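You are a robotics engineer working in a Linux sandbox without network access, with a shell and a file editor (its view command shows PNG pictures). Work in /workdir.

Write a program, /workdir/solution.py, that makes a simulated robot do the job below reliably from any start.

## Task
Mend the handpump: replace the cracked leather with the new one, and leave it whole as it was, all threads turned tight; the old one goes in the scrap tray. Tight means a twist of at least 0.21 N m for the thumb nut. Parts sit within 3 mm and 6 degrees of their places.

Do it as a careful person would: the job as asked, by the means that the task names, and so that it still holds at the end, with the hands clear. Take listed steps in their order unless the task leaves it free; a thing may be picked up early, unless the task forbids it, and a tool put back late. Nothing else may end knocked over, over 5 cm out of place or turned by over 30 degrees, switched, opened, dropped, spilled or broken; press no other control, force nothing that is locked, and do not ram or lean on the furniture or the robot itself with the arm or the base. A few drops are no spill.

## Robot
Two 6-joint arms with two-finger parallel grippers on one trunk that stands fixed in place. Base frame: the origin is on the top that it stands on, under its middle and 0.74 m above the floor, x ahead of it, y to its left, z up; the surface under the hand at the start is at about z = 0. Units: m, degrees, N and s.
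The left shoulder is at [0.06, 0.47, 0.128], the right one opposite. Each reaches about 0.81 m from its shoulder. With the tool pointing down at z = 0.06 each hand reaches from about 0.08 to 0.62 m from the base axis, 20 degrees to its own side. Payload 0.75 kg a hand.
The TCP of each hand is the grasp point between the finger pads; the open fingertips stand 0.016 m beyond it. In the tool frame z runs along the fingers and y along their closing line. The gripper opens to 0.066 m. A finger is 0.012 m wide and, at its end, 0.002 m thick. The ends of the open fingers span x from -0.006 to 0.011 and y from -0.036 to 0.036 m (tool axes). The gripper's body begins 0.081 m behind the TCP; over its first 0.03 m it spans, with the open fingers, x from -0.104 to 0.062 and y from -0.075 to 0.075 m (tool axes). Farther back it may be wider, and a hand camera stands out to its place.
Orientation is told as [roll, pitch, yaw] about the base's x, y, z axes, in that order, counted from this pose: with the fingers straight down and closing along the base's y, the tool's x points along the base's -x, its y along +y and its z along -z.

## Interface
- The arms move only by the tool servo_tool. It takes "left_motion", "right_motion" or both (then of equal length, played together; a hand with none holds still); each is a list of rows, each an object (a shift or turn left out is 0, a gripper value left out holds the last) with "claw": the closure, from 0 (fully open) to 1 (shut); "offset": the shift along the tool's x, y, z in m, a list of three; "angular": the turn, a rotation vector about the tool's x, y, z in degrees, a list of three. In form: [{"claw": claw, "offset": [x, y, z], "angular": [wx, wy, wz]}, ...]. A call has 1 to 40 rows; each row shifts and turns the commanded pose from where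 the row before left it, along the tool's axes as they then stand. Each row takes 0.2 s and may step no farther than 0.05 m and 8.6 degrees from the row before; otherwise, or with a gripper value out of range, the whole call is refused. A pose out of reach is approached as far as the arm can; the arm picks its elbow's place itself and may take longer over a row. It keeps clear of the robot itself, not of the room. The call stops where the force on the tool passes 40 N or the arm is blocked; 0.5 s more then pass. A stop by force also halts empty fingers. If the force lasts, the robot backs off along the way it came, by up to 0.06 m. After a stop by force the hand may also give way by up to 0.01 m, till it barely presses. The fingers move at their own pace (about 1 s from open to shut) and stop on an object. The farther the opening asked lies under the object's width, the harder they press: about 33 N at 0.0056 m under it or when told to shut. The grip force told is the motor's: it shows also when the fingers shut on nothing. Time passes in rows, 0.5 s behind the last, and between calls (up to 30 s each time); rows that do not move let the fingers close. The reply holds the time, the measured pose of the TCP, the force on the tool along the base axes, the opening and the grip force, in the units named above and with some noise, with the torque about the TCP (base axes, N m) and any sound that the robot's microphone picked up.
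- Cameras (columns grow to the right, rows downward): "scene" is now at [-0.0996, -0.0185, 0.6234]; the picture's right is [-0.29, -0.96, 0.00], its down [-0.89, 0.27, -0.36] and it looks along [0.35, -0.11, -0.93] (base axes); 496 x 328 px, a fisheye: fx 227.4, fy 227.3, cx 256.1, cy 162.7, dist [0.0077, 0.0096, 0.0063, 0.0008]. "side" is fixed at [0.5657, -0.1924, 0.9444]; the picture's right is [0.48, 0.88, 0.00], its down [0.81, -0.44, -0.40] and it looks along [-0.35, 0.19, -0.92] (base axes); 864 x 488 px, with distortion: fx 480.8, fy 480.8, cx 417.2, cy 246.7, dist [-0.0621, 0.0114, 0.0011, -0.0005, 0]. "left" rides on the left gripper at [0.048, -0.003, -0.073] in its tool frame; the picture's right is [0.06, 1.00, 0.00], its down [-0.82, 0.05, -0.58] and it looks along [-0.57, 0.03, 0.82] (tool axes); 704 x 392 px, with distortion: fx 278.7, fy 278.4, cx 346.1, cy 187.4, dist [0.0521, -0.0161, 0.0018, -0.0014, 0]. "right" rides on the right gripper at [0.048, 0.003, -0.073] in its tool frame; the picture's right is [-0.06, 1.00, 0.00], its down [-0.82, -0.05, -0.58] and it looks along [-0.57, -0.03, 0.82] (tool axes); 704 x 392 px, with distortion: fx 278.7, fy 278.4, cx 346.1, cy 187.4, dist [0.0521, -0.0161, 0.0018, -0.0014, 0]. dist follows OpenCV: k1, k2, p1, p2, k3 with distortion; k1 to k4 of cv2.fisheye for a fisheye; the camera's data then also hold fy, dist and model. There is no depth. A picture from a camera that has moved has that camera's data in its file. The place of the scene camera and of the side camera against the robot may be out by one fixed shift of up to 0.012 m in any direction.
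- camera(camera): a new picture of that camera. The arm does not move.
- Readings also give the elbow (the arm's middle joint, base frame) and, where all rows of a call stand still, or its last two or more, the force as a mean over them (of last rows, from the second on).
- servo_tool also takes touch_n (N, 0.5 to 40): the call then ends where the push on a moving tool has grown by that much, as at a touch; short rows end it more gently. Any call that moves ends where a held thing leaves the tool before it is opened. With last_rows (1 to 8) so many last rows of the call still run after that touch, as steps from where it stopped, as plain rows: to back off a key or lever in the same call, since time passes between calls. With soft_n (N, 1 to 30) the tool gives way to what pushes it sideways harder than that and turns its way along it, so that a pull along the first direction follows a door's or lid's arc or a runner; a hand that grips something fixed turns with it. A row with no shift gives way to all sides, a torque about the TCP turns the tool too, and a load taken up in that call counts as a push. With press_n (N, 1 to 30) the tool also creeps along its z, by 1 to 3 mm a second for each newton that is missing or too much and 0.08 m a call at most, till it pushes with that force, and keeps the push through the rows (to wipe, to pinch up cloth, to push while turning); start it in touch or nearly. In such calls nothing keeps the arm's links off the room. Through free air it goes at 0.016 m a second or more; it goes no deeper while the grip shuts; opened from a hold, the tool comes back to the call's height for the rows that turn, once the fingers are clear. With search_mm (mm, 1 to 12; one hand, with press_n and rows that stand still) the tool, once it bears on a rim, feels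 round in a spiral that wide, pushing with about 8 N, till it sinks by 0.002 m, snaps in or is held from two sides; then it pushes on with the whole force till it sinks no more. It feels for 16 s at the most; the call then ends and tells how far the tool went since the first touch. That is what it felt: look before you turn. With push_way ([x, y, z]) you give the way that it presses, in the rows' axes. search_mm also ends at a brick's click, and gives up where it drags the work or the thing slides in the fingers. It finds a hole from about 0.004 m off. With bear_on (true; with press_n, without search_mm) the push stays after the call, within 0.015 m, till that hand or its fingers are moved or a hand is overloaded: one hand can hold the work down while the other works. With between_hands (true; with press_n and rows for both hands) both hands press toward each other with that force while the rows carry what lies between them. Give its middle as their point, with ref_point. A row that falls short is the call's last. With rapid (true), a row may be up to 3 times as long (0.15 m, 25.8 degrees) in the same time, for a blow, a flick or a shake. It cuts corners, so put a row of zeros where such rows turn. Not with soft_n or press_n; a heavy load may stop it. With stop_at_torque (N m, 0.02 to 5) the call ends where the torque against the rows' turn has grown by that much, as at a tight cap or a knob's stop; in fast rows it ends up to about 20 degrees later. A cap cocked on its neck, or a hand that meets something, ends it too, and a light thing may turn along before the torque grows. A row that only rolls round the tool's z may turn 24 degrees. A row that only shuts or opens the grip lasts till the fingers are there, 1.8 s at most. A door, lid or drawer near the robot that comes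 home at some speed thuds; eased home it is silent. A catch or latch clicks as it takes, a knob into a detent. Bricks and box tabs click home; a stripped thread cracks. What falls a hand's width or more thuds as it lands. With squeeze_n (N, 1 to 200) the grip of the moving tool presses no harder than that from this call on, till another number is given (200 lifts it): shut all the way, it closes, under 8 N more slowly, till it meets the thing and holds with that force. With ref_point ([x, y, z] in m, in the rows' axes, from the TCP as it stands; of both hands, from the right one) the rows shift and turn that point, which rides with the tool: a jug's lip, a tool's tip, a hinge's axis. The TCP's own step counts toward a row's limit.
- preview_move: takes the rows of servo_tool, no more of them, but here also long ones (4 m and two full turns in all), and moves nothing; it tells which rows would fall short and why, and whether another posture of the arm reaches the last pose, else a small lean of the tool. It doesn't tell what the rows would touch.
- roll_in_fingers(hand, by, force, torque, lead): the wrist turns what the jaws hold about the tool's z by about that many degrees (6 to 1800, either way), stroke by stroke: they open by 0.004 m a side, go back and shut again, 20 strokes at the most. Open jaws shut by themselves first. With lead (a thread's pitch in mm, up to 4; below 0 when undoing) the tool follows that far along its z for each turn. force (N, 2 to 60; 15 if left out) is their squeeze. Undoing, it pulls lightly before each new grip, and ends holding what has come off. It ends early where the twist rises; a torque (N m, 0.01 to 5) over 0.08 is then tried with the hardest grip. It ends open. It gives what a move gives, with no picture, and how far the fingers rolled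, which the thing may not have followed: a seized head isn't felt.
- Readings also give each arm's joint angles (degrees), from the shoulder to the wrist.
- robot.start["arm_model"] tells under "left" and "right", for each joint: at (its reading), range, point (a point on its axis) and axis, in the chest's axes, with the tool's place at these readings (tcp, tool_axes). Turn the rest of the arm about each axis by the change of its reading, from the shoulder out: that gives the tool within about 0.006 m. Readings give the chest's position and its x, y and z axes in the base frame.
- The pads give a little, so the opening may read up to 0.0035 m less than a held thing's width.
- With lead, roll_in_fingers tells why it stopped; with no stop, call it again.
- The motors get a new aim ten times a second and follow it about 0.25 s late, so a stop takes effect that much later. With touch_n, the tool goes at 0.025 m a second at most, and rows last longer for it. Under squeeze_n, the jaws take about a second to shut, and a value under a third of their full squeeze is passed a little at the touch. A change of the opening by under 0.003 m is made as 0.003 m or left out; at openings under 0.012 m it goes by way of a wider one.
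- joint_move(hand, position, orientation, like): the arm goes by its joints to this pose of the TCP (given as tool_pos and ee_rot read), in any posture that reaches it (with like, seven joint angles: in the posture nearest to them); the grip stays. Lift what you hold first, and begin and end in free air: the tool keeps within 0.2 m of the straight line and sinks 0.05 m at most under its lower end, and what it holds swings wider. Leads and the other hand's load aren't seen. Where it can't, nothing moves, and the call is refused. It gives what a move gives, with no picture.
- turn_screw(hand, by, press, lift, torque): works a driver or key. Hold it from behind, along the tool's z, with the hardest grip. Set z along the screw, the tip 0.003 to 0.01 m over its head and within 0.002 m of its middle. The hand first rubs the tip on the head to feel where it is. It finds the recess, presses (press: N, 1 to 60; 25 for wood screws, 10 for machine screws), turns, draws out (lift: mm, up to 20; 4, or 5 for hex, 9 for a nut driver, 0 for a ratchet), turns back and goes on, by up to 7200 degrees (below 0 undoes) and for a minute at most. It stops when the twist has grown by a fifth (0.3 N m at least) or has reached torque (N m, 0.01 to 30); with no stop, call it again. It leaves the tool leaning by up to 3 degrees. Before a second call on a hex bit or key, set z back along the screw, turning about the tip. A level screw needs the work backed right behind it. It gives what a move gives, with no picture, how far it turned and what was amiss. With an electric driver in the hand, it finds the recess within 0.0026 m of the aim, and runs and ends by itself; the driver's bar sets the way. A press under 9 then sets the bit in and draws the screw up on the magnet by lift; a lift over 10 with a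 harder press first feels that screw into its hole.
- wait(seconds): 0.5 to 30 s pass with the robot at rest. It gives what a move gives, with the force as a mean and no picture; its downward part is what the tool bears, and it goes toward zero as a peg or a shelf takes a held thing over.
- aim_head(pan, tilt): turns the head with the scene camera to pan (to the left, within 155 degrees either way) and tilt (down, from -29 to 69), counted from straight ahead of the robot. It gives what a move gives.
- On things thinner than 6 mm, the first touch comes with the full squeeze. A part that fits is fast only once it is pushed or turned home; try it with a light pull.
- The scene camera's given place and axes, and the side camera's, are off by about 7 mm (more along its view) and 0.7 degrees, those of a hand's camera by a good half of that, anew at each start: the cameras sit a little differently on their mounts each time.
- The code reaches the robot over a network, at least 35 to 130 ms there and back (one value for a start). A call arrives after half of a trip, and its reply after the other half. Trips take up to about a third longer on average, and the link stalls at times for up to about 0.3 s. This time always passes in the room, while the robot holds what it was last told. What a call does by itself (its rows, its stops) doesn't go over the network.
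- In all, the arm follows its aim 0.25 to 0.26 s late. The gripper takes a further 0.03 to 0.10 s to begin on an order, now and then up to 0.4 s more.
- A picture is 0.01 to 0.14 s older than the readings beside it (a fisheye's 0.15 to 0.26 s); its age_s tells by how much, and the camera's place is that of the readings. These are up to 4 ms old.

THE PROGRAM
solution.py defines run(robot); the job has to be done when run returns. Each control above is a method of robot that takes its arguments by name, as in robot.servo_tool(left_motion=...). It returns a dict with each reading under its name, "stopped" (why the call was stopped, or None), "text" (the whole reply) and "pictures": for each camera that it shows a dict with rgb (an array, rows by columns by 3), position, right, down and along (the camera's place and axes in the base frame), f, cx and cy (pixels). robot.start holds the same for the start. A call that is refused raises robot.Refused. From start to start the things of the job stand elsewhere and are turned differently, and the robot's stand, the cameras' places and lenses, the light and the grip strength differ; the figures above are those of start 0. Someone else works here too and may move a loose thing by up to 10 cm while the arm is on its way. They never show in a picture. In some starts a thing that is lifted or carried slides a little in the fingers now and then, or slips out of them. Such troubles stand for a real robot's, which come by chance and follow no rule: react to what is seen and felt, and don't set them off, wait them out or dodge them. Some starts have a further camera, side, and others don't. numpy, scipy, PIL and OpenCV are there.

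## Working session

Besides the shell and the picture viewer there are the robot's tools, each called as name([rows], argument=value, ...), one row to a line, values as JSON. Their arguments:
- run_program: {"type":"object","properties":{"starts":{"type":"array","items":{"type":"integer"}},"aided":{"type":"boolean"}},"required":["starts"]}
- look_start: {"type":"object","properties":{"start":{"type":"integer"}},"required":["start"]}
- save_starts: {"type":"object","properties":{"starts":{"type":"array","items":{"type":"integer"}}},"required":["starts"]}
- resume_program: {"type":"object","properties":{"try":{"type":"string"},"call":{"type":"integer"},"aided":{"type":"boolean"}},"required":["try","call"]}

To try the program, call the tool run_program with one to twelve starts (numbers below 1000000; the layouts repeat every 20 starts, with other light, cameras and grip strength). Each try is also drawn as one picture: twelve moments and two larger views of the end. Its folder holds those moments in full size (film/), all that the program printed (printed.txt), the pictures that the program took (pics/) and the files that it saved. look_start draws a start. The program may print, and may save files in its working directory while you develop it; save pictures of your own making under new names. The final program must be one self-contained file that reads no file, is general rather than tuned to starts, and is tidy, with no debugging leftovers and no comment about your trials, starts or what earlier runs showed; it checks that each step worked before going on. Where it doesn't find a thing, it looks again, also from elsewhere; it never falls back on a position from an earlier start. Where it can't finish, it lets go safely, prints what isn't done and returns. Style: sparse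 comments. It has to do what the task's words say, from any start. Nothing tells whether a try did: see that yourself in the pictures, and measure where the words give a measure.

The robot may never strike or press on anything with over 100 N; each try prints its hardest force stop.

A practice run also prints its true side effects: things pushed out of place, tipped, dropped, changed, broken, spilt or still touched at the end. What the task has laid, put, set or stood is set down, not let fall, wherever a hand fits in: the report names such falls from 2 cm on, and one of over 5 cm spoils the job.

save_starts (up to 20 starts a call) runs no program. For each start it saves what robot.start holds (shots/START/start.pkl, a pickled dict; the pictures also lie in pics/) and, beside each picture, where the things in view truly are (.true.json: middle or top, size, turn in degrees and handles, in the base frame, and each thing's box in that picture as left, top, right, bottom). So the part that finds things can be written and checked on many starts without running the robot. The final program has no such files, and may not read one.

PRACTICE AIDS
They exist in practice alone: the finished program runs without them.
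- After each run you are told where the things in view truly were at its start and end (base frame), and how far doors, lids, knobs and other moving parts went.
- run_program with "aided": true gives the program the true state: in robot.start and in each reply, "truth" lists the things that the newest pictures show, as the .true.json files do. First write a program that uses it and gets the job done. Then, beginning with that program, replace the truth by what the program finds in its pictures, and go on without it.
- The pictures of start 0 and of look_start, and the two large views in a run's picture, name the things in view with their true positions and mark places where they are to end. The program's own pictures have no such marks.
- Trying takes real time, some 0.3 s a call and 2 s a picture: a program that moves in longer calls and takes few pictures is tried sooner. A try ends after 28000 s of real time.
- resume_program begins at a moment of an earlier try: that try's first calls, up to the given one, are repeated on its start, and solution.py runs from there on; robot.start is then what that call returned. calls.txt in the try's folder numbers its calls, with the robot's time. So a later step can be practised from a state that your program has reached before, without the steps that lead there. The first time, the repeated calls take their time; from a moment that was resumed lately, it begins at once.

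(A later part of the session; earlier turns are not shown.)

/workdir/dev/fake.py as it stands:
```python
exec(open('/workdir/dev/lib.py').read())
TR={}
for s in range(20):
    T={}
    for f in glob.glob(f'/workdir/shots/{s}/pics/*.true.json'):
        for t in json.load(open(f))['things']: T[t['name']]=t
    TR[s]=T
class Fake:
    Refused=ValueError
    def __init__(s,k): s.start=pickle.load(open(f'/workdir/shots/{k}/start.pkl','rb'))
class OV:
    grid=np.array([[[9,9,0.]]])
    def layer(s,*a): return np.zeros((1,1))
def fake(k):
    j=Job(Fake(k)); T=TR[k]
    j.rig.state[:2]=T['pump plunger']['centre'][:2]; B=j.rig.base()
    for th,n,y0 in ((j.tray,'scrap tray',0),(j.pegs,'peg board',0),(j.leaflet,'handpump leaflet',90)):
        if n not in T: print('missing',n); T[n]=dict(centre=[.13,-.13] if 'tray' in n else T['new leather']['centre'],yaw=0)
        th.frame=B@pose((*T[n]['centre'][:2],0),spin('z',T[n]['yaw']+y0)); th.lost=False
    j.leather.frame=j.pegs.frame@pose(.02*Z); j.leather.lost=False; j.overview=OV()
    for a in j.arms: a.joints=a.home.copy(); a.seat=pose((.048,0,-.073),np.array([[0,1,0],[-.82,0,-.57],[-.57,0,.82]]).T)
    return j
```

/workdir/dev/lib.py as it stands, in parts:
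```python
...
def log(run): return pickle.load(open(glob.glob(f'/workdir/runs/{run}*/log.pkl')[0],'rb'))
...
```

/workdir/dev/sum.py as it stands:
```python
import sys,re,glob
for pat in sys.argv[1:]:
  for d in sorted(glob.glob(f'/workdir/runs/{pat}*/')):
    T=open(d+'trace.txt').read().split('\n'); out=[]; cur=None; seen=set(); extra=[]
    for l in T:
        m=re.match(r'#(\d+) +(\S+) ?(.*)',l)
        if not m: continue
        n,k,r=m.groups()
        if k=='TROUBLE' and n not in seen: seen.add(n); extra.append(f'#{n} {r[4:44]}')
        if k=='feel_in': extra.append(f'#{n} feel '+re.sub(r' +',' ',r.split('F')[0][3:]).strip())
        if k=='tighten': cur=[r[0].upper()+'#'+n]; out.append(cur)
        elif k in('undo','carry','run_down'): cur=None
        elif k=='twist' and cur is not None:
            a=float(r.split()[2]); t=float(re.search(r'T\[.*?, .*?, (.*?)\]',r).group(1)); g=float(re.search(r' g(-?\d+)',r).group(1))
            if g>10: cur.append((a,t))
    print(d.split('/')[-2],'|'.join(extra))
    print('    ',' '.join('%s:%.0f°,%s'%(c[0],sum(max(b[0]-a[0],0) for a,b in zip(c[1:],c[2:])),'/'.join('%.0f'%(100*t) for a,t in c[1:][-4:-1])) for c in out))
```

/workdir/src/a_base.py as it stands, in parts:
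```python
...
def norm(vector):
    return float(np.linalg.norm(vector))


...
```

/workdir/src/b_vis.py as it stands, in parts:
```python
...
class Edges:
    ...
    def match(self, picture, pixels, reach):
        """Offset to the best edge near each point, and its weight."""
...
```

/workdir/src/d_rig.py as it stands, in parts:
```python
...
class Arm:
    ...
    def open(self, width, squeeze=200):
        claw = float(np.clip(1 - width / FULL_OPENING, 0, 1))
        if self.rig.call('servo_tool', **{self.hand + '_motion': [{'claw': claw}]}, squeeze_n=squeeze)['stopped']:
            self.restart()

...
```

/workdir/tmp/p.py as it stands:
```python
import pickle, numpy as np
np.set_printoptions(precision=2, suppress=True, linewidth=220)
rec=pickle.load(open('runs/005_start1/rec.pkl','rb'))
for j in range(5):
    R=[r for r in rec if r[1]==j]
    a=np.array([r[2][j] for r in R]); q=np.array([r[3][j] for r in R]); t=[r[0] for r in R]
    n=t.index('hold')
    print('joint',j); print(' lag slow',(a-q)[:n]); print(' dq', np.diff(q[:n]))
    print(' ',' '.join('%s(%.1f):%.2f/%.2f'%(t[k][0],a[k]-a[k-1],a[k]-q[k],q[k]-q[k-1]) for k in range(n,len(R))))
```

```bash
cd /workdir && cat src/b_vis.py
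```

```text
# ---------------------------------------------------------------- solids

COLOURS = {'table': (100, 130, 165), 'wood': (210, 160, 100), 'red': (160, 45, 38), 'iron': (58, 56, 56),
           'brass': (175, 130, 40), 'knurl': (100, 63, 18), 'shade': (45, 36, 15), 'bore': (50, 35, 20),
           'steel': (105, 100, 98), 'thread': (150, 145, 140), 'hole': (70, 50, 55), 'paint': (65, 55, 42),
           'leather': (215, 140, 70), 'cracked': (66, 62, 58), 'tin': (118, 128, 142), 'paper': (230, 225, 210),
           'finger': (35, 35, 36), 'glare': (255, 250, 215)}


class Solid:
    """A convex outline drawn out along z, to `top` if it tapers.

    `edges` names those to fit: top, bottom, sides, and u for the bottom only when it is seen from underneath.
    """

    def __init__(self, outline, z0, z1, colour, edges='tbs', frame=np.eye(4), side=None, top=None):
        count = len(outline)
        self.edges = edges
        self.low = apply(frame, np.c_[outline, np.full(count, z0)])
        self.high = apply(frame, np.c_[outline if top is None else top, np.full(count, z1)])
        self.colours = np.array([COLOURS[side or colour], COLOURS[colour]], float)
        self.along = np.roll(self.low, -1, 0) - self.low
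        self.normals = np.vstack([unit(np.cross(self.along, self.high - self.low)), -frame[:3, 2], frame[:3, 2]])
        self.offsets = (self.normals * np.vstack([self.low, self.low[0], self.high[0]])).sum(1)

    def hit(self, eye, rays):
        """Distance along each ray to the solid (inf for a miss), and whether it meets an end face."""
        speed = rays @ self.normals.T
        reach = (self.offsets - self.normals @ eye) / np.where(np.abs(speed) < 1e-9, 1e-9, speed)
        enter = np.where(speed < 0, reach, -np.inf)
        near, far = enter.max(1), np.where(speed >= 0, reach, np.inf).min(1)
        return np.where((near <= far) & (near > 0), near, np.inf), enter.argmax(1) >= len(self.low)

    def at(self, index, height):
        corner = np.floor(index).astype(int)
        part, height = (index - corner)[:, None], height[:, None]
        first, second = (self.low[k] * (1 - height) + self.high[k] * height for k in (corner, (corner + 1) % len(self.low)))
        return first * (1 - part) + second * part

    def samples(self, eye, pitch):
        """Places (outline index, height) and directions of points on the edges that may show from eye."""
        facing = self.normals @ eye > self.offsets
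        front = facing[:-2]
        pitch *= norm(eye - (self.low + self.high).mean(0) / 2)
        found = [np.zeros((0, 5))]
        for height, name, ring in ((1, 't', self.high), (0, 'b', self.low)):
            if name in self.edges or (name == 'b' and 'u' in self.edges and facing[-2]):
                run = np.r_[0, np.cumsum(np.linalg.norm(np.roll(ring, -1, 0) - ring, axis=1))]
                count = int(np.clip(run[-1] / pitch, 10, 160))
                index = np.interp((np.arange(count) + 0.5) / count * run[-1], run, np.arange(len(run)))
                index = index[front[index.astype(int)] | facing[height - 2]]
                found.append(np.c_[index, index * 0 + height, unit(self.along[index.astype(int)])])
        if 's' in self.edges:
            for corner in np.flatnonzero(front != np.roll(front, 1)):
                way = self.high[corner] - self.low[corner]
                count = min(int(norm(way) / pitch), 40)
                heights = (np.arange(count) + 0.5) / max(count, 1)
                found.append(np.c_[np.full(count, corner), heights, np.tile(unit(way), (count, 1))])
        found = np.vstack(found)
        return found[:, 0], found[:, 1], found[:, 2:]


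def circle(radius, x=0.0, y=0.0, count=36):
    angle = np.arange(count) * 2 * np.pi / count
    radius /= np.sqrt(np.cos(np.pi / count))
    return np.c_[x + radius * np.cos(angle), y + radius * np.sin(angle)]


def box(x0, x1, y0, y1):
    return [(x0, y0), (x1, y0), (x1, y1), (x0, y1)]


# ---------------------------------------------------------------- pictures

class Picture:
    def __init__(self, shot):
        axes = np.array([shot['right'], shot['down'], shot['along']], float).T
        self.told = pose(shot['position'], Rotation.from_matrix(axes).as_matrix())
        self.rgb = np.asarray(shot['rgb'])[..., :3]
        self.focal = np.array([shot['f'], shot.get('fy', shot['f'])])
        self.centre = np.array([shot['cx'], shot['cy']])
        self.dist = np.r_[np.asarray(shot.get('dist', []), float), np.zeros(5)][:5]
        self.fisheye = shot.get('model') == 'fisheye'
        self.size = np.array(self.rgb.shape[1::-1])
        smooth = cv2.GaussianBlur(self.rgb.astype(np.float32), (0, 0), 0.7)
        self.smooth = smooth * np.float32(125 / np.percentile(smooth.mean(2), 75))

    def bend(self, flat):
        square = (flat ** 2).sum(-1, keepdims=True)
        if self.fisheye:
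            angle = np.arctan(np.sqrt(square))
            return unit(flat) * angle * np.polyval([*self.dist[3::-1], 1], angle ** 2)
        k1, k2, p1, p2, k3 = self.dist
        skew = np.array([p2, p1])
        capped = np.minimum(square, 3.0)
        return flat * (1 + capped * (k1 + capped * (k2 + capped * k3)) + 2 * (flat @ skew)[..., None]) + capped * skew

    def pixels(self, points):
        """Pixels of points given in the camera's frame."""
        return self.bend(points[..., :2] / np.maximum(points[..., 2:], 1e-3)) * self.focal + self.centre

    def rays(self, pixels):
        bent = (np.asarray(pixels, float) - self.centre) / self.focal
        if self.fisheye:
            size = angle = np.linalg.norm(bent, axis=-1, keepdims=True)
            for _ in range(8):
                angle = size / np.polyval([*self.dist[3::-1], 1], angle ** 2)
            return np.concatenate([unit(bent) * np.sin(angle), np.cos(angle)], -1)
        flat = bent
        for _ in range(6):
            flat = flat + bent - self.bend(flat)
        return unit(np.concatenate([flat, np.ones_like(flat[..., :1])], -1))

    def inside(self, pixels, margin=3):
        return ((pixels > margin) & (pixels < self.size - 1 - margin)).all(-1)

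    def colour(self, pixels):
        pixels = np.asarray(pixels, np.float32)
        return cv2.remap(self.smooth, pixels[..., 0], pixels[..., 1], cv2.INTER_LINEAR, borderMode=cv2.BORDER_REPLICATE)


def cast(bodies, rays):
    """Depth, colour and number of the first solid that each ray meets. bodies: (solids, pose in the camera)."""
    depth, which = np.full(len(rays), np.inf), np.full(len(rays), -1)
    colour = np.tile(np.array(COLOURS['table'], float), (len(rays), 1))
    number = 0
    for solids, frame in bodies:
        eye, local = inv(frame)[:3, 3], rays @ frame[:3, :3]
        for solid in solids:
            reach, end = solid.hit(eye, local)
            nearer = reach < depth
            depth[nearer], which[nearer], colour[nearer] = reach[nearer], number, solid.colours[end[nearer].astype(int)]
            number += 1
    return depth, colour, which


class Edges:
    """The points on a body's edges that show in a picture, with the change of colour to expect across each."""

    def __init__(self, picture, solids, frame, others, spacing=4.0):
        eye = inv(frame)[:3, 3]
        rows = [np.zeros((0, 9))]
        for number, solid in enumerate(solids):
            index, height, way = solid.samples(eye, spacing / picture.focal[0])
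            rows.append(np.c_[solid.at(index, height), way, index * 0 + number, index, height])
        rows = np.vstack(rows)
        seen = apply(frame, rows[:, :3])
        keep = picture.inside(picture.pixels(seen)) & (seen[:, 2] > 0.02)
        rows, seen = rows[keep], seen[keep]
        pixels = picture.pixels(seen)
        along = unit(picture.pixels(apply(frame, rows[:, :3] + 1e-4 * rows[:, 3:6])) - pixels)
        normals = along[:, ::-1] * [1, -1]
        rays = picture.rays(np.vstack([pixels - 1.2 * normals, pixels + 1.2 * normals]))
        depth, colour, which = (np.array(np.split(a, 2)) for a in cast([(solids, frame)] + others, rays))
        own = which == rows[:, 6]
        clear = own | (depth > np.linalg.norm(seen, axis=1) - 0.004)
        keep = own.any(0) & clear.all(0)
        self.points, self.normals, self.rows = rows[keep, :3], normals[keep], rows[keep, 6:]
        shining = np.where((colour == COLOURS['brass']).all(-1, keepdims=True), COLOURS['glare'], colour)
        self.changes = np.array([colour[1] - colour[0], shining[1] - shining[0]])[:, keep]
        self.signed = np.linalg.norm(self.changes[0], axis=1) > 45

    def profiles(self, picture, pixels, reach):
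        """Edge strength along each normal, from -reach to reach in half pixels."""
        steps = np.arange(-2 * reach - 1, 2 * reach + 2) / 2
        spots = pixels[:, None] + steps[:, None] * self.normals[:, None]
        side = self.normals[:, None, ::-1] * [1, -1]
        colour = sum(picture.colour(spots + k * side) for k in (-1, 0, 1)) / 3
        slope = colour[:, 2:] - colour[:, :-2]
        signed = (slope * unit(self.changes)[:, :, None]).sum(-1).max(0, initial=0)
        strength = np.where(self.signed[:, None], signed, 0.6 * np.linalg.norm(slope, axis=-1))
        return strength * picture.inside(spots[:, 1:-1], 0)

    def match(self, picture, pixels, reach):
        """Offset to the best edge near each point, and its weight."""
        strength = self.profiles(picture, pixels, reach)
        steps = np.arange(-2 * reach, 2 * reach + 1) / 2
        peaks = (strength[:, 1:-1] >= strength[:, 2:]) & (strength[:, 1:-1] > strength[:, :-2])
        score = peaks * strength[:, 1:-1] * np.exp(-0.5 * (steps[1:-1] / (0.7 * reach)) ** 2)
        best, rows = score.argmax(1) + 1, np.arange(len(pixels))
        before, top, after = (strength[rows, best + k] for k in (-1, 0, 1))
        offset = steps[best] + 0.25 * np.clip((after - before) / np.maximum(2 * top - before - after, 1e-6), -2, 2)
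        return offset, (score.max(1) > 0) * np.clip((top - 4) / 12, 0, 1)


class Fit:
    """Fits an unknown pose so that a body's edges fall on the picture's.

    `frame` is the first guess and `cover` the covariance of its error (see nudged). place(frame) gives
    the body's pose in the camera, others(frame) the other bodies there. `support` is the share of the
    edges that were met, `count` their number.
    """

    def __init__(self, picture, solids, frame, cover, place, others):
        self.picture, self.solids, self.place, self.others = picture, solids, place, others
        self.start, self.root = frame, np.linalg.cholesky(cover)
        self.frame, self.cover, self.support, self.count, self.surprise = frame, cover, 0.0, 0, 0.0
        results = [result for result in map(self.refine, self.guesses()) if result]
        if results:
            _, step, known, self.support, self.count = max(results, key=lambda result: result[0])
            self.frame, self.surprise = self.at(step), norm(step)
            self.cover = self.root @ np.linalg.inv(known) @ self.root.T

    @property
    def merit(self):
        """The support, less a share for lying far from the guess."""
        return (self.support - 0.035 * self.surprise) * (self.count >= 12)

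    def at(self, step):
        return nudged(self.start, self.root @ step)

    def linear(self, edges, step):
        def pixels(at):
            return self.picture.pixels(apply(self.place(self.at(at)), edges.points))
        now = pixels(step)
        return now, np.stack([(pixels(step + 0.01 * axis) - now) / 0.01 for axis in np.eye(6)], -1)

    def find_edges(self, step, spacing=4.0):
        return Edges(self.picture, self.solids, self.place(self.at(step)), self.others(self.at(step)), spacing)

    def guesses(self):
        """Likely steps, from a random search that narrows down on ever sharper edge profiles."""
        rng = np.random.default_rng(0)
        edges = self.find_edges(np.zeros(6), 6.0)
        if len(edges.points) < 8:
            return []
        pixels, slope = self.linear(edges, np.zeros(6))
        wide = float(np.median(np.linalg.norm(slope, axis=(1, 2))))
        if wide < 1.5:
            return [np.zeros(6)]
        dx, dy = (cv2.Sobel(self.picture.smooth, cv2.CV_32F, *k, scale=1 / 8) for k in ((1, 0), (0, 1)))
        ways = np.round(np.arctan2(edges.normals[:, 1], edges.normals[:, 0]) / (np.pi / 8)).astype(int) % 8
        both = np.sqrt((dx ** 2 + dy ** 2).sum(-1))
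        maps = []
        for way in np.arange(8) * np.pi / 8:
            across = np.linalg.norm(dx * np.float32(np.cos(way)) + dy * np.float32(np.sin(way)), axis=-1)
            maps.append((across / (both + 1e-3)) ** 8 * np.clip((both - 3) / 15, 0, 1))
        steps = rng.normal(size=(3000, 6)) * 1.2
        blur = max(wide / 5, 1.5)
        for _ in range(7):
            soft = np.array([cv2.GaussianBlur(m, (0, 0), blur) - cv2.GaussianBlur(m, (0, 0), 3 * blur) for m in maps]) * blur
            spots = np.round(pixels + np.einsum('nij,kj->kni', slope, steps, optimize=True)).astype(int)
            u, v = np.clip(spots[..., 0], 0, soft.shape[2] - 1), np.clip(spots[..., 1], 0, soft.shape[1] - 1)
            score = soft[ways, v, u].mean(1) - 0.004 * (steps ** 2).sum(1)
            order = np.argsort(-score)
            best = []
            for k in order[:400]:
                if all(np.abs(spots[k] - spots[j]).mean() > 1.2 * blur for j in best):
                    best.append(k)
                    if len(best) == 12:
                        break
            best = steps[best]
            if blur <= 1.5:
                break
            flat = np.einsum('nij,ni->nj', slope, edges.normals)
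            cover = np.linalg.inv(flat.T @ flat / len(flat) / (1.3 * blur) ** 2 + np.eye(6) * 2)
            steps = np.repeat(best, 150, 0) + rng.multivariate_normal(np.zeros(6), cover / 2, 150 * len(best))
            blur = max(blur * 0.6, 1.5)
        return [np.zeros(6)] + list(best[:3])

    def refine(self, step):
        for reach, fresh in ((6, True), (4, False), (3, True), (2, False), (2, False)):
            if fresh:
                edges = self.find_edges(step)
                if len(edges.points) < 8:
                    return None
            pixels, slope = self.linear(edges, step)
            offset, weight = edges.match(self.picture, pixels, reach)
            slope = np.einsum('nij,ni->nj', slope, edges.normals)
            change = np.zeros(6)
            for _ in range(6):
                robust = weight / (1 + ((offset - slope @ change) / (0.25 * reach)) ** 2) ** 2
                known = (slope.T * robust) @ slope / 1.5 ** 2 + np.eye(6)
                change = np.linalg.solve(known, (slope.T * robust) @ offset / 1.5 ** 2 - step)
            step = step + change
        good = weight * np.exp(-0.5 * ((offset - slope @ change) / 0.7) ** 2)
        support = float(np.average(good, weights=edges.signed + 0.02))
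        return good.sum() - 0.3 * len(good) - 0.5 * step @ step, step, known, support, int(good.sum())
```

```bash
cd /workdir && time python3 dev/t3.py 0 3 9 17 2>&1 | tail -40; cat dev/tr.sh dev/ev.sh; W=230 dev/tr.sh 037_start154 440 475 | tail -40
```

```text
 0 [0, inf] [8, 2]|leL0 20/17 r1,2 c23 @-0.17,0.07|riR14 20/16 r1,2 c19 @-0.11,-0.19|baL14 21/15 r1,4 c13 @0.05,0.25|weL0 16/16 r4,2 c11 @-0.15,-0.03|crR10 7/18 r3,5 c9|neR25 19/10 r1,4 c10|weL0 21/16 r1,4 c11|baL14 21/21 r1,5 c13|leL0 21/20 r1,3 c23|riR14 21/20 r1,3 c19 44s max 5
missing scrap tray
 3 [0, inf] [0, 1]|leL0 20/17 r1,2 c23 @0.10,0.16|riL0 20/16 r1,3 c23 @0.15,0.08|baL0 21/14 r1,5 c13 @0.17,0.30|weL0 16/18 r4,3 c11 @-0.16,0.00|crL10 13/15 r3,2 c9|neL29 16/14 r3,5 c11|weL0 21/16 r3,4 c11|baL0 21/21 r1,5 c13|leL0 21/20 r1,3 c23|riL0 21/20 r1,3 c23 53s max 4
 9 [0, 25] [0, 0]|leL0 20/16 r1,3 c22 @0.13,0.14|riL0 20/15 r1,4 c21 @0.21,0.18|baL0 21/12 r1,4 c13 @0.23,0.34|weL5 17/15 r3,3 c11 @-0.05,-0.18|crR4 10/18 r3,5 c10|neL0 17/14 r3,4 c10|weL5 20/17 r3,5 c11|baL0 21/21 r1,4 c13|leL0 21/20 r1,4 c23|riL0 21/20 r1,5 c23 62s max 5
17 [0, inf] [0, 1]|leL0 20/17 r1,2 c23 @0.10,0.16|riL0 20/16 r1,3 c23 @0.15,0.08|baL0 21/14 r1,5 c13 @0.17,0.30|weL0 16/18 r4,3 c11 @-0.16,0.00|crR10 6/18 r3,4 c9|neL4 17/14 r3,3 c11|weL0 21/16 r3,4 c11|baL0 21/21 r1,5 c13|leL0 21/20 r1,3 c23|riL0 21/20 r1,3 c23 38s max 4
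#!/bin/bash
# tr.sh RUN FROM TO [grep -v pattern]
awk -v a=$2 -v b=$3 '{n=substr($1,2)+0; if(n>=a&&n<=b) print}' /workdir/runs/$1*/trace.txt | grep -Ev "${4:-^$}" | sed -E 's/\[ +/[/g; s/ +\]/]/g; s/([0-9.]) +/\1 /g; s/\. / /g; s/\.\]/]/g; s/, None\)/)/g' | cut -c1-${W:-200}
#!/bin/bash
# ev.sh RUN FROM TO : events only
W=${W:-150} /workdir/dev/tr.sh $1 $2 $3 'learn|drive|settle|push|twist|fit |^#[0-9]+ +(carry|seek|scan|take|put|open 0\.)' | awk '{k=$0; sub(/^#[0-9]+ +/,"",k); if(k!=p) print; p=k}' | sed -E 's/ T\(.*/&/; s/array\(//' | sed 's/thumb //g; s/F\[.*\] w/w/'
#441 push h/lag/side/F 18.7/0.6/0.8/0 15.8/-0.3/1.3/1 13.2/-0.6/0.9/-0 10.7/-0.5/1.4/1 9.4/0.7/0.6/0 8.3/1.6/0.4/5 8.2/3.5/0.7/6 7.4/4.7/0.7/12
#442 found left thumb nut [124.6 98.8 15.7] tilt 95 T(132, 102, -1)90 T(172, 203, 0)
#443 open 0.046 F[1.3, -1.7, -0.4] T[0.02, 0.08, -0.06] w45.9 g0
#445 learn camera s0.50 n17 u0.1 [0 -0.1 0 0 0 -0] NO
#445 fit left thumb nut s0.13 n9 u1.7 d [-4 2.8 0.6 0 0 0.5] at [120.6 101.6 16.3] tilt 84.8 T(129, 112, -7)90 T(172, 203, 0)
#445 fit left thumb nut s0.34 n25 u1.1 d [-6 9 0.9 0 -0.4 0.3] at [118.6 107.8 16.7] tilt 85.2 T(129, 112, -7)90 T(172, 203, 0)
#446 UPSET left thumb nut 95 T(129, 112, -7)90 T(172, 203, 0)
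#446 plan lying ('left', 'lean 50', array([124.7, 138.5,  16.2]))
#446 take right thumb nut left [-5 -8.6 16.4] t=765
#447 open 0.046 F[0.8, -0.6, -3.7] T[-0.06, -0.14, 0.05] w45.7 g0
#451 drive left 4 [168.1 195.3 52.4] miss [0.1 -0.4 0.8] q [48 23 108 -45 78 134] bias [-0.08 0.01 -0.02 -0.08] drag [0.97 0.57]
#451 settle 0 [0 -0.3 0.8 -0.1 -0.1 0.1]
#452 learn camera s0.00 n0 u0.0 [0 0 0 0 0 0] NO
#452 fit right thumb nut s0.89 n72 u0.7 d [0.1 -1.2 -1 -0.2 0.1 -0] at [173.3 202.4 -0.9] tilt 0.2 T(129, 112, -7)90 T(172, 203, 0)
#453 settle 1 [-0.7 -0.3 -0.4 -0 -0 -0.2]
#454 learn camera s0.00 n0 u0.0 [0 0 0 0 0 0] NO
#454 fit right thumb nut s0.92 n81 u0.3 d [-0.1 -0.1 -0.1 -0.2 0.1 0] at [173.2 202.3 -1] tilt 0.2 T(129, 112, -7)90 T(172, 203, 0)
#462 settle 8 [-0.9 -0 -2.5 0.1 0.4 0.2]
#463 learn camera s0.00 n0 u0.0 [0 0 0 0 0 0] NO
#463 fit right thumb nut s0.94 n84 u0.5 d [-0.4 -0.2 0.1 -0.3 0.1 0] at [172.8 202.1 -0.9] tilt 0.3 T(129, 111, -7)90 T(172, 203, 0)
#471 !! servo_tool stopped in row 2 (left hand): the force on the tool passed its limit at 40 N (the readings are from after the stop); the commanded pose is now the measured one
#471 TROUBLE the left arm was stopped (stopped in row 2 (left hand): the force on the tool passed its limit at 40 N (the readings are from after the stop); the commanded pose is now the measured one)
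#471 plan lying ('left', 'lean 45', array([-16.6, 217.1,  17]))
#471 take weight left [-10.2 -2.7 21.9] t=804
#472 open 0.036 F[-0.8, -0.2, 2.1] T[-0.04, 0.0, -0.04] w35.8 g0
real	3m16.926s
user	3m10.066s
sys	0m0.930s
```

```bash
cd /workdir && cat > tmp/q9.py <<'E'
import pickle,sys,numpy as np
np.set_printoptions(precision=3,suppress=True,linewidth=200)
L=pickle.load(open('runs/037_start154/log.pkl','rb'))
for k in range(451,472):
    n,kw,r=L[k]
    if 'left_tool_pos' in r: print(k+1,n,r['left_tool_pos'],r['left_ee_rot'],r['left_wrist_force'],r['left_ft_torque'],r['left_joint angles'])
E
python3 tmp/q9.py; ls runs/037_start154/pics | sed -n 1,400p | awk -F_ '$1>=445 && $1<=475'; cat dev/p.py
```

```text
453 servo_tool [0.3885, 0.3072, 0.0312] [0.9, -48.4, 63.8] [1.4, -1.9, 2.4] [0.12, 0.07, 0.13] [48.4, 25.7, 0.0, 108.5, -45.2, 75.5, 136.3]
455 servo_tool [0.3882, 0.3072, 0.0202] [0.8, -48.5, 63.8] [-1.8, -0.8, 10.0] [-0.61, 0.35, -0.16] [48.4, 27.1, 0.0, 108.8, -45.6, 74.3, 137.6]
456 servo_tool [0.3884, 0.307, 0.0203] [0.7, -48.6, 63.8] [-3.2, 4.1, 10.0] [-0.85, 0.44, -0.23] [48.4, 27.1, 0.0, 108.8, -45.8, 74.3, 137.7]
457 servo_tool [0.3884, 0.3069, 0.0203] [0.6, -48.6, 63.8] [-3.4, 4.1, 9.9] [-0.89, 0.4, -0.23] [48.5, 27.1, 0.0, 108.8, -45.8, 74.3, 137.7]
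458 servo_tool [0.3885, 0.3068, 0.0203] [0.6, -48.6, 63.8] [-3.6, 3.7, 10.7] [-0.95, 0.41, -0.35] [48.5, 27.1, 0.0, 108.7, -45.8, 74.3, 137.7]
459 servo_tool [0.3886, 0.3067, 0.0204] [0.6, -48.6, 63.8] [-5.4, 3.3, 10.9] [-0.99, 0.46, -0.45] [48.5, 27.1, 0.0, 108.7, -45.8, 74.3, 137.7]
460 servo_tool [0.3888, 0.3067, 0.0205] [0.6, -48.6, 63.8] [-5.7, 3.8, 13.3] [-1.04, 0.45, -0.41] [48.5, 27.1, 0.0, 108.7, -45.8, 74.3, 137.7]
461 servo_tool [0.3882, 0.3074, 0.021] [0.9, -49.0, 63.7] [-5.7, 5.4, 14.1] [-1.22, 0.51, -0.38] [48.5, 27.2, 0.0, 108.7, -45.8, 74.7, 137.7]
462 servo_tool [0.3887, 0.3071, 0.0205] [0.3, -48.6, 64.0] [1.8, -2.2, 9.4] [-0.79, 0.5, -0.18] [48.5, 27.0, 0.0, 108.9, -45.9, 74.1, 138.0]
464 servo_tool [0.3889, 0.3069, 0.0201] [0.1, -48.5, 64.1] [-6.7, 7.4, 18.4] [-1.54, 0.63, -0.6] [48.5, 27.0, 0.0, 108.9, -45.9, 74.0, 138.0]
465 servo_tool [0.3891, 0.3066, 0.0204] [-0.2, -48.7, 64.3] [-6.9, 6.0, 20.8] [-1.73, 0.77, -0.52] [48.6, 27.0, 0.0, 108.9, -46.1, 74.1, 138.3]
466 servo_tool [0.3895, 0.3059, 0.0207] [-0.4, -48.8, 64.3] [-6.5, 5.6, 26.2] [-2.0, 1.05, -0.37] [48.6, 27.1, 0.0, 108.9, -46.3, 74.0, 138.3]
467 servo_tool [0.3896, 0.3059, 0.0207] [-0.4, -48.8, 64.3] [-4.9, 5.8, 28.0] [-2.36, 1.15, -0.56] [48.6, 27.1, 0.0, 108.9, -46.3, 74.0, 138.3]
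468 servo_tool [0.3886, 0.3073, 0.0211] [0.3, -49.1, 64.1] [-10.8, 11.2, 29.7] [-2.47, 1.03, -0.94] [48.6, 27.2, 0.0, 108.9, -46.2, 74.5, 138.2]
469 servo_tool [0.3887, 0.3071, 0.0211] [0.2, -49.1, 64.1] [-11.2, 11.2, 33.1] [-2.67, 1.22, -0.87] [48.6, 27.2, 0.0, 108.8, -46.2, 74.6, 138.2]
470 servo_tool [0.3885, 0.3069, 0.0208] [0.4, -48.9, 64.1] [-10.5, 8.3, 36.2] [-2.7, 1.25, -0.87] [48.6, 27.2, 0.0, 108.7, -45.9, 74.6, 138.0]
471 servo_tool [0.3888, 0.3067, 0.0208] [0.4, -48.8, 64.1] [-1.1, 0.9, 5.5] [-0.75, 0.3, -0.29] [48.5, 27.2, 0.0, 108.6, -45.9, 74.5, 138.0]
472 servo_tool [0.3888, 0.3068, 0.0209] [0.4, -48.8, 64.1] [-0.8, -0.2, 2.1] [-0.04, 0.0, -0.04] [48.5, 27.2, 0.0, 108.7, -45.9, 74.5, 138.0]
446_left.json
446_left.png
455_left.json
455_left.png
457_left.json
457_left.png
460_left.json
460_left.png
471_left.json
471_left.png
exec(open('/workdir/dev/lib.py').read())
# p.py RUN COLS SCALE k[:crop]...   (env D=1 draws the model)
run,cols,scale=sys.argv[1],int(sys.argv[2]),float(sys.argv[3]); ims=[]
SH={'pump':BASE,'barrel':barrel_shape(0),'left thumb nut':NUT,'right thumb nut':NUT,'weight':WEIGHT,'cracked leather':leather_shape('cracked'),'new leather':leather_shape('leather'),'peg board':PEG_BOARD,'scrap tray':TRAY,'leaflet':LEAFLET,'mug':MUG}
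for a in sys.argv[4:]:
    r=run
    if '/' in a: r,a=a.split('/')
    k,*crop=a.split(':'); pic,dev=shot(r,int(k))
    im=cv2.resize(pic.rgb[...,::-1].copy(),None,fx=2,fy=2,interpolation=cv2.INTER_CUBIC)
    if os.environ.get('D') and dev:
        B=[(SH[n],inv(dev['cam'])@p) for n,p,lost,_,_ in dev['things'] if not lost]+[(finger_shape(dev['opening']),inv(dev['mount']))]
        for i,(S,f) in enumerate(B[:-1]): im=draw(pic,Edges(pic,S,f,B[:i]+B[i+1:]),f,im)
    if crop: x0,y0,x1,y1=[2*int(c) for c in crop]; im=im[y0:y1,x0:x1].copy()
    im=cv2.resize(im,None,fx=scale/2,fy=scale/2,interpolation=cv2.INTER_AREA); cv2.putText(im,k,(3,14),0,0.5,(0,255,0),1); ims.append(im)
mont(ims,'/workdir/tmp/a.png',cols,1.0)
```

```bash
cd /workdir && cat > tmp/q10.py <<'E'
import pickle,glob,re,numpy as np
out=[]
for d in sorted(glob.glob('runs/03[46]_*')):
    try: L=pickle.load(open(d+'/log.pkl','rb'))
    except Exception: continue
    for l in open(d+'/trace.txt'):
        m=re.match(r'#(\d+) +settle (\d+)',l)
        if m:
            e,n=map(int,m.groups())
            for k in range(e-n,e):
                nm,kw,r=L[k]
                h='left' if 'left_motion' in kw else 'right'
                if h+'_wrist_force' in r: out.append((r[h+'_wrist_force'][2],np.linalg.norm(r[h+'_wrist_force']),d,k))
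f=np.array([o[:2] for o in out]); print(len(f),np.percentile(f[:,0],[0,1,50,99,99.9,100]),np.percentile(f[:,1],[50,99,99.9,100]))
for o in sorted(out,key=lambda o:-o[0])[:12]: print(o)
E
python3 tmp/q10.py
```

```text
5708 [-10.5     -5.8      0.       4.3     10.5293  14.9   ] [ 4.94064773 16.60377359 18.76259889 19.6005102 ]
(14.9, np.float64(15.09271347372632), 'runs/036_start219', 755)
(14.8, np.float64(15.097681941278271), 'runs/036_start219', 1024)
(12.9, np.float64(15.068842025849232), 'runs/036_start219', 693)
(12.9, np.float64(15.352524222420234), 'runs/036_start219', 696)
(12.3, np.float64(12.535549449465709), 'runs/036_start219', 958)
(10.6, np.float64(16.0268524670317), 'runs/036_start219', 695)
(10.5, np.float64(12.641993513682879), 'runs/036_start219', 692)
(10.1, np.float64(12.405240827972667), 'runs/036_start219', 689)
(10.1, np.float64(14.892615619829849), 'runs/036_start219', 694)
(10.0, np.float64(10.182828683622247), 'runs/036_start219', 691)
(9.3, np.float64(11.97914855071094), 'runs/036_start219', 690)
(8.8, np.float64(16.10248428038357), 'runs/034_start205', 515)
```

```bash
cd /workdir && W=200 dev/tr.sh 036_start219 684 700 'learn' ; W=200 dev/tr.sh 036_start219 748 760 'learn'; W=220 dev/tr.sh 037_start153 466 480 'learn'
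```

```text
#684 settle 1 [0.1 -0.4 -0.3 0.3 -0.1 0.2]
#685 fit left thumb nut s0.52 n53 u0.1 d [-0.1 -0.1 0.1 -0 -0 -0.1] at [-157.5 59.1 -5.3] tilt 0.0 
#685 fit left thumb nut s0.53 n55 u0.2 d [-0.1 -0.1 0.1 -0 -0 -1.5] at [-157.5 59.1 -5.3] tilt 0.0 
#697 settle 12 [0.2 0.5 -1.6 0.1 -0.2 0.1]
#698 open 0 F[-0.6, 8.5, 12.1] T[-0.04, 0.02, 0.02] w29.0 g33
#748 carry left thumb nut [0 64 150] 0.009000000000000015 t=1240
#748 run_down left thumb nut t=1240
#749 open 0.046 F[-1.1, 0.1, -4.6] T[-0.19, -0.08, -0.01] w46.1 g0
#750 drive left 1 [0.6 63.3 194.3] miss [0.1 1.1 -0.5] q [63 20 69 -2 90 49] bias [-0.13 0.28 -0.09 0.05] drag [1.14 0.43]
#751 fit left thumb nut s0.50 n34 u1.4 d [-0.7 -0.5 -1.8 0.1 -0.1 -0] at [-0.1 63.9 135] tilt 0.1 
#751 fit left thumb nut s0.54 n37 u0.7 d [-1.2 -0.5 -1.1 -0 -0.3 0] at [-0.5 63.8 135.6] tilt 0.3 
#755 settle 4 [-0.6 0.3 0 0.2 0 0.1]
#756 settle 1 [0.3 -0.9 -1.6 0.1 -0 0.2]
#757 open 0.046 F[1.6, -2.7, 13.8] T[-0.05, 0.23, -0.01] w45.4 g0
#757 settle 0 [0.3 -0.9 -1.6 0.1 -0 -0.1]
#758 twist -165 -> -164.5 aim -165.0 F[0.1, 0.1, 3.2] T[0.11, 0.11, 0.0] w46.1 g0 None
#758 settle 0 [1.1 -0.3 0.5 -0.1 0 0.1]
#759 fit left thumb nut s0.54 n52 u0.6 d [-0.2 -0.4 0.5 0.1 0 -0] at [-0.7 63.4 136.1] tilt 0.1 
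#759 fit left thumb nut s0.60 n59 u0.6 d [-0.2 -1.1 1.3 -0 -0.1 0] at [-0.7 62.7 136.9] tilt 0.1 
#760 settle 1 [-0.3 0.1 1.4 -0.2 0.1 -0]
#466 fit right thumb nut s0.20 n19 u0.1 d [0 -0 0.1 0.1 0.1 -0.1] at [-123.8 -187.9 51.5] tilt 85.3 T(-79, 179, -4)90 T(-130, -181, 29)95
#466 fit right thumb nut s0.32 n24 u0.7 d [-0.6 0 -1.9 -0.1 7.1 0.1] at [-124.9 -186.4 52.5] tilt 78.3 T(-79, 179, -4)90 T(-130, -181, 29)95
#466 TROUBLE the right thumb nut has turned in the fingers
#466 put right right thumb nut aside t=815
#466 TROUBLE the right hand cannot bring the right thumb nut there
#466 plan lying None
#466 plan lying ('left', 'lean 45', array([-159.2,   -6.4,   17]))
#466 take weight left [-9.2 5.3 21.9] t=815
#467 open 0.036 F[0.6, -0.2, 1.1] T[-0.05, -0.07, -0.05] w36.0 g0
#469 drive right 2 [-86.4 -416.8 321.9] miss [0.3 0.3 -1.4] q [15 -30 100 0 109 15] bias [0.29 -0.06 0.06 0.16] drag [0.84 0.47]
#474 drive left 5 [-175.4 4.2 55.9] miss [0 -0.8 -0.6] q [97 22 107 -64 47 -73] bias [0.07 0.12 -0.1 0.06] drag [0.83 0.38]
#474 settle 0 [0.1 -0.4 -0.3 -0.2 -0.1 0.2]
#475 fit weight s0.89 n78 u0.6 d [1.4 0.2 -0.2 0.2 0 -0] at [-164.7 -1.2 -1.4] tilt 0.2 T(-168, -1, 0)
#476 !! servo_tool left hand out of reach, approached as far as the arm can: row 1 (row 1: the arm would meet the robot's body; short by 0.008 m and 0.0 degrees)
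#476 TROUBLE the left arm was stopped (out of reach)
#476 carry weight [0 0 47] 0.016999999999999998 t=868
#476 seek weight t=868
#476 scan weight  1 t=868
#479 drive left 3 [-114 52.6 187.1] miss [0 -1.1 -6.6] q [72 17 75 -4 86 -69] bias [-0.16 0.1 -0 -0.1] drag [0.96 0.39]
#480 open 0.066 F[-0.4, 2.3, -3.4] T[-0.12, -0.1, 0.02] w66.0 g0
```

```bash
cd /workdir && cat runs/036_start219/printed.txt | head; W=170 dev/tr.sh 036_start219 698 790 'settle|open 0.046'
```

```text
Trying again: the left thumb nut slipped out of the fingers
Trying again: the left hand met something at the left thumb nut
The pump is mended.
calls 1045 pictures 140 cpu 147
#698 open 0 F[-0.6, 8.5, 12.1] T[-0.04, 0.02, 0.02] w29.0 g33
#706 push h/lag/side/F -31.7/-1.7/1.7/-5 -26.4/-1.4/1.2/-5 -21.5/-1.5/1.7/-4 -16.1/-1.1/1.7/-6 -11.7/-1.7/1.7/-6 -6.2/-1.2/1.5/-6 -1.1/-1.1/1.6/-5 3.9/-1.1/1.7/-5
#707 fit left thumb nut s0.35 n36 u1.0 d [-0.2 -0.6 0.5 0 0.4 0] at [-156.6 56.6 33.1] tilt 0.3 
#707 fit left thumb nut s0.37 n38 u0.8 d [-0.6 -0.6 1.1 -0.2 0.6 0.4] at [-156.1 56.5 32.4] tilt 0.4 
#707 learn camera s0.79 n109 u0.4 [0.2 -0 0.2 -0 0 0] 
#707 put left left thumb nut [0 64 150] 0.009000000000000015 t=1183
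#712 drive left 5 [0.7 64.2 207.6] miss [-0.2 0.8 0.9] q [63 21 66 -2 93 -71] bias [-0.1 0.14 0.09 0.04] drag [1.13 0.2]
#713 fit left thumb nut s0.52 n54 u0.8 d [0.3 -0.2 -0.6 -0.1 -1.3 0] at [0.3 63.4 184.3] tilt 1.4 
#713 fit left thumb nut s0.54 n57 u0.5 d [1.1 -0 -1.6 -0.6 -0.4 0.5] at [1 63.8 185.3] tilt 1.0 
#713 learn camera s0.70 n201 u0.7 [-0.5 -0.5 0.1 -0 -0 -0] 
#716 fit left thumb nut s0.56 n58 u0.1 d [0.1 -0 -0 -0 0.2 0] at [-0.1 64.8 186] tilt 0.2 
#716 fit left thumb nut s0.56 n58 u0.1 d [0.2 0.1 -0.1 -0.3 0.4 0.4] at [-0 64.8 186.1] tilt 0.2 
#716 learn camera s0.70 n195 u0.7 [0 -0 -0.3 0 -0 -0] 
#719 fit left thumb nut s0.54 n56 u0.1 d [-0.1 0 0 0 -0.3 0] at [-0 64.1 165] tilt 0.5 
#719 fit left thumb nut s0.53 n55 u0.2 d [0.4 0.1 -0.3 -0.4 1.5 -0.3] at [0.3 64.4 165.3] tilt 1.3 
#719 learn camera s0.67 n189 u0.4 [-0.2 -0.1 -0.1 0 -0 -0] 
#723 fit left thumb nut s0.53 n56 u0.1 d [-0 -0 0.1 0 0 -0] at [-0.2 64 161.9] tilt 0.5 
#723 fit left thumb nut s0.54 n56 u0.1 d [-0.1 -0 0.1 0.1 -0.1 0.4] at [-0.3 63.9 161.8] tilt 0.7 
#723 learn camera s0.66 n181 u0.3 [-0.1 -0 -0.1 -0 -0 -0] 
#729 dip 6 at [-0.2 62.9 154.9] F[-1.5, 3.1, -1.4] T[0.02, -0.03, -0.02] w29.0 g33
#732 push h/lag/side/F 5.9/-1.0/0.3/2 3.3/-0.6/0.6/2 -0.0/-1.3/0.3/-0
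#736 learn camera s0.64 n179 u0.3 [-0 -0 0 -0 -0 0] 
#736 fit left thumb nut s0.08 n7 u0.1 d [-0 0 -0 -0 -0 0] at [-0 64 150.1] tilt 0.0 
#736 fit left thumb nut s0.56 n43 u2.6 d [0.8 0.4 -12.9 0.4 -0.2 0] at [0.8 64.4 137.2] tilt 0.4 
#737 run_down left thumb nut t=1227
#740 drive left 2 [1.6 64.6 194.7] miss [-0.7 -0.2 -0.4] q [63 20 68 -2 91 -71] bias [-0.21 0.28 -0.11 -0.14] drag [1.1 0.42]
#741 learn camera s0.68 n209 u0.4 [-0.1 0 0.1 -0 -0 -0] 
#741 fit left thumb nut s0.59 n41 u0.3 d [-0.2 -0 -0.3 0 -0.1 -0] at [0.7 64.4 137] tilt 0.1 
#741 fit left thumb nut s0.60 n42 u0.2 d [-0.2 -0.1 -0.5 0 -0.3 -0] at [0.7 64.3 136.7] tilt 0.3 
#746 !! servo_tool stopped in row 8 (left hand): the torque grew by the amount asked; the commanded pose is now the measured one
#746 twist -165 -> -49.6 aim -49.5 F[-0.8, 0.0, -0.2] T[0.2, 0.11, 0.01] w46.1 g0 stopped in row 8 (left hand): the torque grew by the amount asked; the commanded pose is
#747 TROUBLE the left hand met something at the left thumb nut
#748 carry left thumb nut [0 64 150] 0.009000000000000015 t=1240
#748 run_down left thumb nut t=1240
#750 drive left 1 [0.6 63.3 194.3] miss [0.1 1.1 -0.5] q [63 20 69 -2 90 49] bias [-0.13 0.28 -0.09 0.05] drag [1.14 0.43]
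#751 learn camera s0.59 n179 u0.7 [-0.6 0 -0.1 0 -0.1 -0] 
#751 fit left thumb nut s0.50 n34 u1.4 d [-0.7 -0.5 -1.8 0.1 -0.1 -0] at [-0.1 63.9 135] tilt 0.1 
#751 fit left thumb nut s0.54 n37 u0.7 d [-1.2 -0.5 -1.1 -0 -0.3 0] at [-0.5 63.8 135.6] tilt 0.3 
#758 twist -165 -> -164.5 aim -165.0 F[0.1, 0.1, 3.2] T[0.11, 0.11, 0.0] w46.1 g0 None
#759 learn camera s0.77 n74 u1.1 [-0.6 0.1 0.6 -0 -0.1 -0] 
#759 fit left thumb nut s0.54 n52 u0.6 d [-0.2 -0.4 0.5 0.1 0 -0] at [-0.7 63.4 136.1] tilt 0.1 
#759 fit left thumb nut s0.60 n59 u0.6 d [-0.2 -1.1 1.3 -0 -0.1 0] at [-0.7 62.7 136.9] tilt 0.1 
#763 twist -110 -> -110.2 aim -110.0 F[1.3, -2.7, -2.3] T[-0.18, -0.11, -0.01] w46.1 g0 None
#764 carry right thumb nut [0 -64 150] 0.009000000000000015 t=1257
#764 plan [0 -64 150] ('right', 'lean 0', array([0., -64., 150]))
#764 take right thumb nut right [0 -0 21] t=1257
#768 drive left 3 [-40.1 416.9 320.5] miss [1.2 -0.1 -1.6] q [16 -30 100 -0 110 16] bias [-0.34 0.34 -0.01 -0] drag [0.95 0.45]
#772 drive right 4 [-155.6 -99.8 55.3] miss [-0.2 -1.5 -0.3] q [81 12 110 -2 59 65] bias [-0.1 0.27 0.07 -0.05] drag [1.02 0.49]
#773 learn camera s0.72 n155 u1.3 [-0 1.1 0.6 0.1 -0 0.1] 
#773 fit right thumb nut s0.90 n72 u0.1 d [0.3 0.2 0 -0 0 -0.1] at [-155.6 -101.5 -1.4] tilt 0.0 
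#776 learn camera s0.69 n108 u0.6 [-0.3 0.3 -0.1 -0 -0 0] 
#776 fit right thumb nut s0.81 n76 u0.3 d [-0.2 0.3 0.5 0.1 -0 -0] at [-155.8 -101.2 -1] tilt 0.1 
#778 learn camera s0.67 n81 u0.4 [-0.3 0.1 0 -0 -0 0] 
#778 fit right thumb nut s0.68 n73 u0.2 d [0.1 -0.2 0.3 -0 -0 -0.1] at [-155.7 -101.4 -0.7] tilt 0.0 
#783 open 0 F[0.9, 3.0, 0.7] T[-0.07, 0.05, -0.02] w29.0 g33
```

```bash
cd /workdir && ls runs/036_start219 runs/036_start219/film; python3 dev/sum.py 036 | cut -c1-220; grep -n "twist" runs/036_start219/trace.txt | tail -60 | cut -c1-130 | tail -22
```

```text
runs/036_start219:
calls.txt
film
film.png
log.pkl
pics
printed.txt
solution.py
trace.txt

runs/036_start219/film:
00_0s.png
01_56s.png
02_101s.png
03_166s.png
04_267s.png
05_424s.png
06_581s.png
07_798s.png
08_985s.png
09_1215s.png
10_1419s.png
11_1714s.png
036_start212 
     R#882:238°,30/32/4 L#943:110°,31/29/35 R#985:53°,23/28/32 L#1033:4°,22/40/38
036_start213 
     R#915:261°,26/27/-3 L#989:222°,-3/38/53 R#1047:19°,30/32/40 L#1086:13°,4/52/60
036_start214 #624 feel [ 1.4 0.2 28.6]
     R#969:164°,23/34/1 L#1023:115°,28/36/40 R#1066:42°,26/35/39 L#1106:20°,29/35/38
036_start215 
     R#839:164°,24/27/0 L#885:204°,33/32/33 R#941:11°,33/32/35 L#969:4°,31/43/35
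036_start216 #675 left thumb nut slipped out of the finger|#860 feel [ 0.4 -63.5 148.4]
     R#945:200°,26/28/8 L#1004:103°,27/29/38 R#1049:44°,25/29/30 L#1090:14°,25/32/37
036_start217 #360 weight slipped out of the fingers|#500 and can bring the weight there|#501 and can bring the weight there
     
036_start218 
     R#878:602°,23/27/-4 L#1019:208°,10/43/44 R#1074:26°,30/37/39 L#1112:26°,32/31/35 R#1147:3°,22/42/41
036_start219 #672 left thumb nut slipped out of the finger|#747 left hand met something at the left thum
     R#880:249°,25/28/4 L#948:16°,1/42/56 R#975:83°,28/31/38 L#1014:16°,-1/62/63
036_start220 #316 right thumb nut is not seen where it sho|#320 and can bring the right thumb nut there
     
036_start222 #612 feel [ 1.1 -1. 35.4]|#616 feel [ 0.1 -0.8 27.7]|#873 feel [ -0.1 -63.5 147.9]
     R#959:164°,24/29/-6 L#1024:206°,21/42/48 R#1083:19°,31/34/36 L#1117:6°,41/34/32
036_start225 #568 barrel slipped out of the fingers|#633 feel [ 1.7 -2.5 29.8]
     R#893:312°,22/28/-8 L#971:130°,33/26/38 R#1014:29°,31/30/38 L#1045:13°,32/36/43
036_start226 
     R#1009:362°,27/29/-1 L#1091:292°,28/34/44 R#1165:5°,25/35/41 L#1199:4°,36/41/35
994:#999  twist -124 -> -124.7 aim -124.0 F[-2.2, -1.7, 0.3] T[-0.32, -0.01, 0.06] w28.8 g32 None
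995:#1000  twist -117 -> -117.5 aim -117.0 F[-1.0, -2.1, -0.3] T[-0.37, 0.01, 0.04] w28.8 g33 None
996:#1001  twist -110 -> -110.4 aim -110.0 F[-1.2, -1.1, -0.6] T[-0.41, 0.01, 0.1] w28.8 g33 None
997:#1002  twist -103 -> -103.7 aim -103.0 F[0.7, 3.1, 1.8] T[-0.49, 0.11, 0.1] w28.8 g33 None
998:#1003  twist -96 -> -96.8 aim -96.0 F[-0.8, -2.7, 0.1] T[-0.12, -0.04, 0.1] w28.8 g33 None
999:#1004  twist -89 -> -90.1 aim -89.0 F[-1.3, -1.2, 0.5] T[-0.12, 0.03, 0.25] w28.8 g33 None
1000:#1005  twist -87 -> -88.2 aim -87.0 F[-4.5, -7.1, -2.5] T[0.28, -0.15, 0.24] w28.8 g33 None
1001:#1006  twist -85 -> -86.5 aim -85.0 F[-1.1, -1.6, -0.6] T[-0.39, 0.17, 0.25] w28.8 g33 None
1002:#1007  twist -83 -> -84.7 aim -83.0 F[1.1, 3.1, 3.0] T[-0.45, 0.12, 0.28] w28.8 g33 None
1003:#1008  twist -81 -> -82.7 aim -81.0 F[1.7, 2.6, 2.7] T[-0.42, 0.18, 0.31] w29.0 g33 None
1004:#1009  twist -79 -> -80.5 aim -79.0 F[-3.3, -7.4, -2.6] T[0.2, -0.16, 0.38] w29.0 g33 None
1005:#1010  twist -80 -> -80.5 aim -80.5 F[-4.0, -7.2, -2.2] T[0.25, -0.2, 0.04] w29.0 g33 None
1008:#1013  twist -81 -> -80.4 aim -80.5 F[-2.5, -5.2, -3.5] T[0.17, -0.04, -0.02] w45.9 g0 None
1021:#1027  twist -165 -> -163.6 aim -165.0 F[-0.1, -8.0, 11.3] T[0.0, -0.15, -0.12] w46.1 g0 None
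1027:#1032  twist -163 -> -161.6 aim -163.0 F[-2.7, 4.5, 0.1] T[-0.03, 0.08, -0.45] w32.8 g33 None
1028:#1033  twist -161 -> -160.1 aim -161.0 F[-3.6, 7.2, -0.2] T[0.01, -0.16, -0.42] w32.3 g33 None
1029:#1034  twist -159 -> -158.5 aim -159.0 F[-2.0, 4.7, 0.5] T[0.06, 0.06, -0.37] w31.5 g33 None
1030:#1035  twist -152 -> -152.2 aim -152.0 F[-4.7, 9.2, -0.7] T[-0.15, -0.11, -0.01] w28.8 g33 None
1031:#1036  twist -145 -> -147.6 aim -145.0 F[-3.3, 4.0, 1.9] T[0.08, 0.02, 0.62] w29.1 g33 None
1032:#1037  twist -143 -> -145.7 aim -143.0 F[-2.0, 4.1, 3.3] T[0.13, -0.05, 0.63] w29.1 g33 None
1033:#1038  twist -144 -> -145.6 aim -144.5 F[-4.1, 7.7, -0.4] T[-0.03, 0.05, 0.43] w29.1 g33 None
1036:#1041  twist -110 -> -110.3 aim -110.0 F[-1.3, 2.7, -4.7] T[-0.13, -0.11, -0.01] w46.2 g0 None
```

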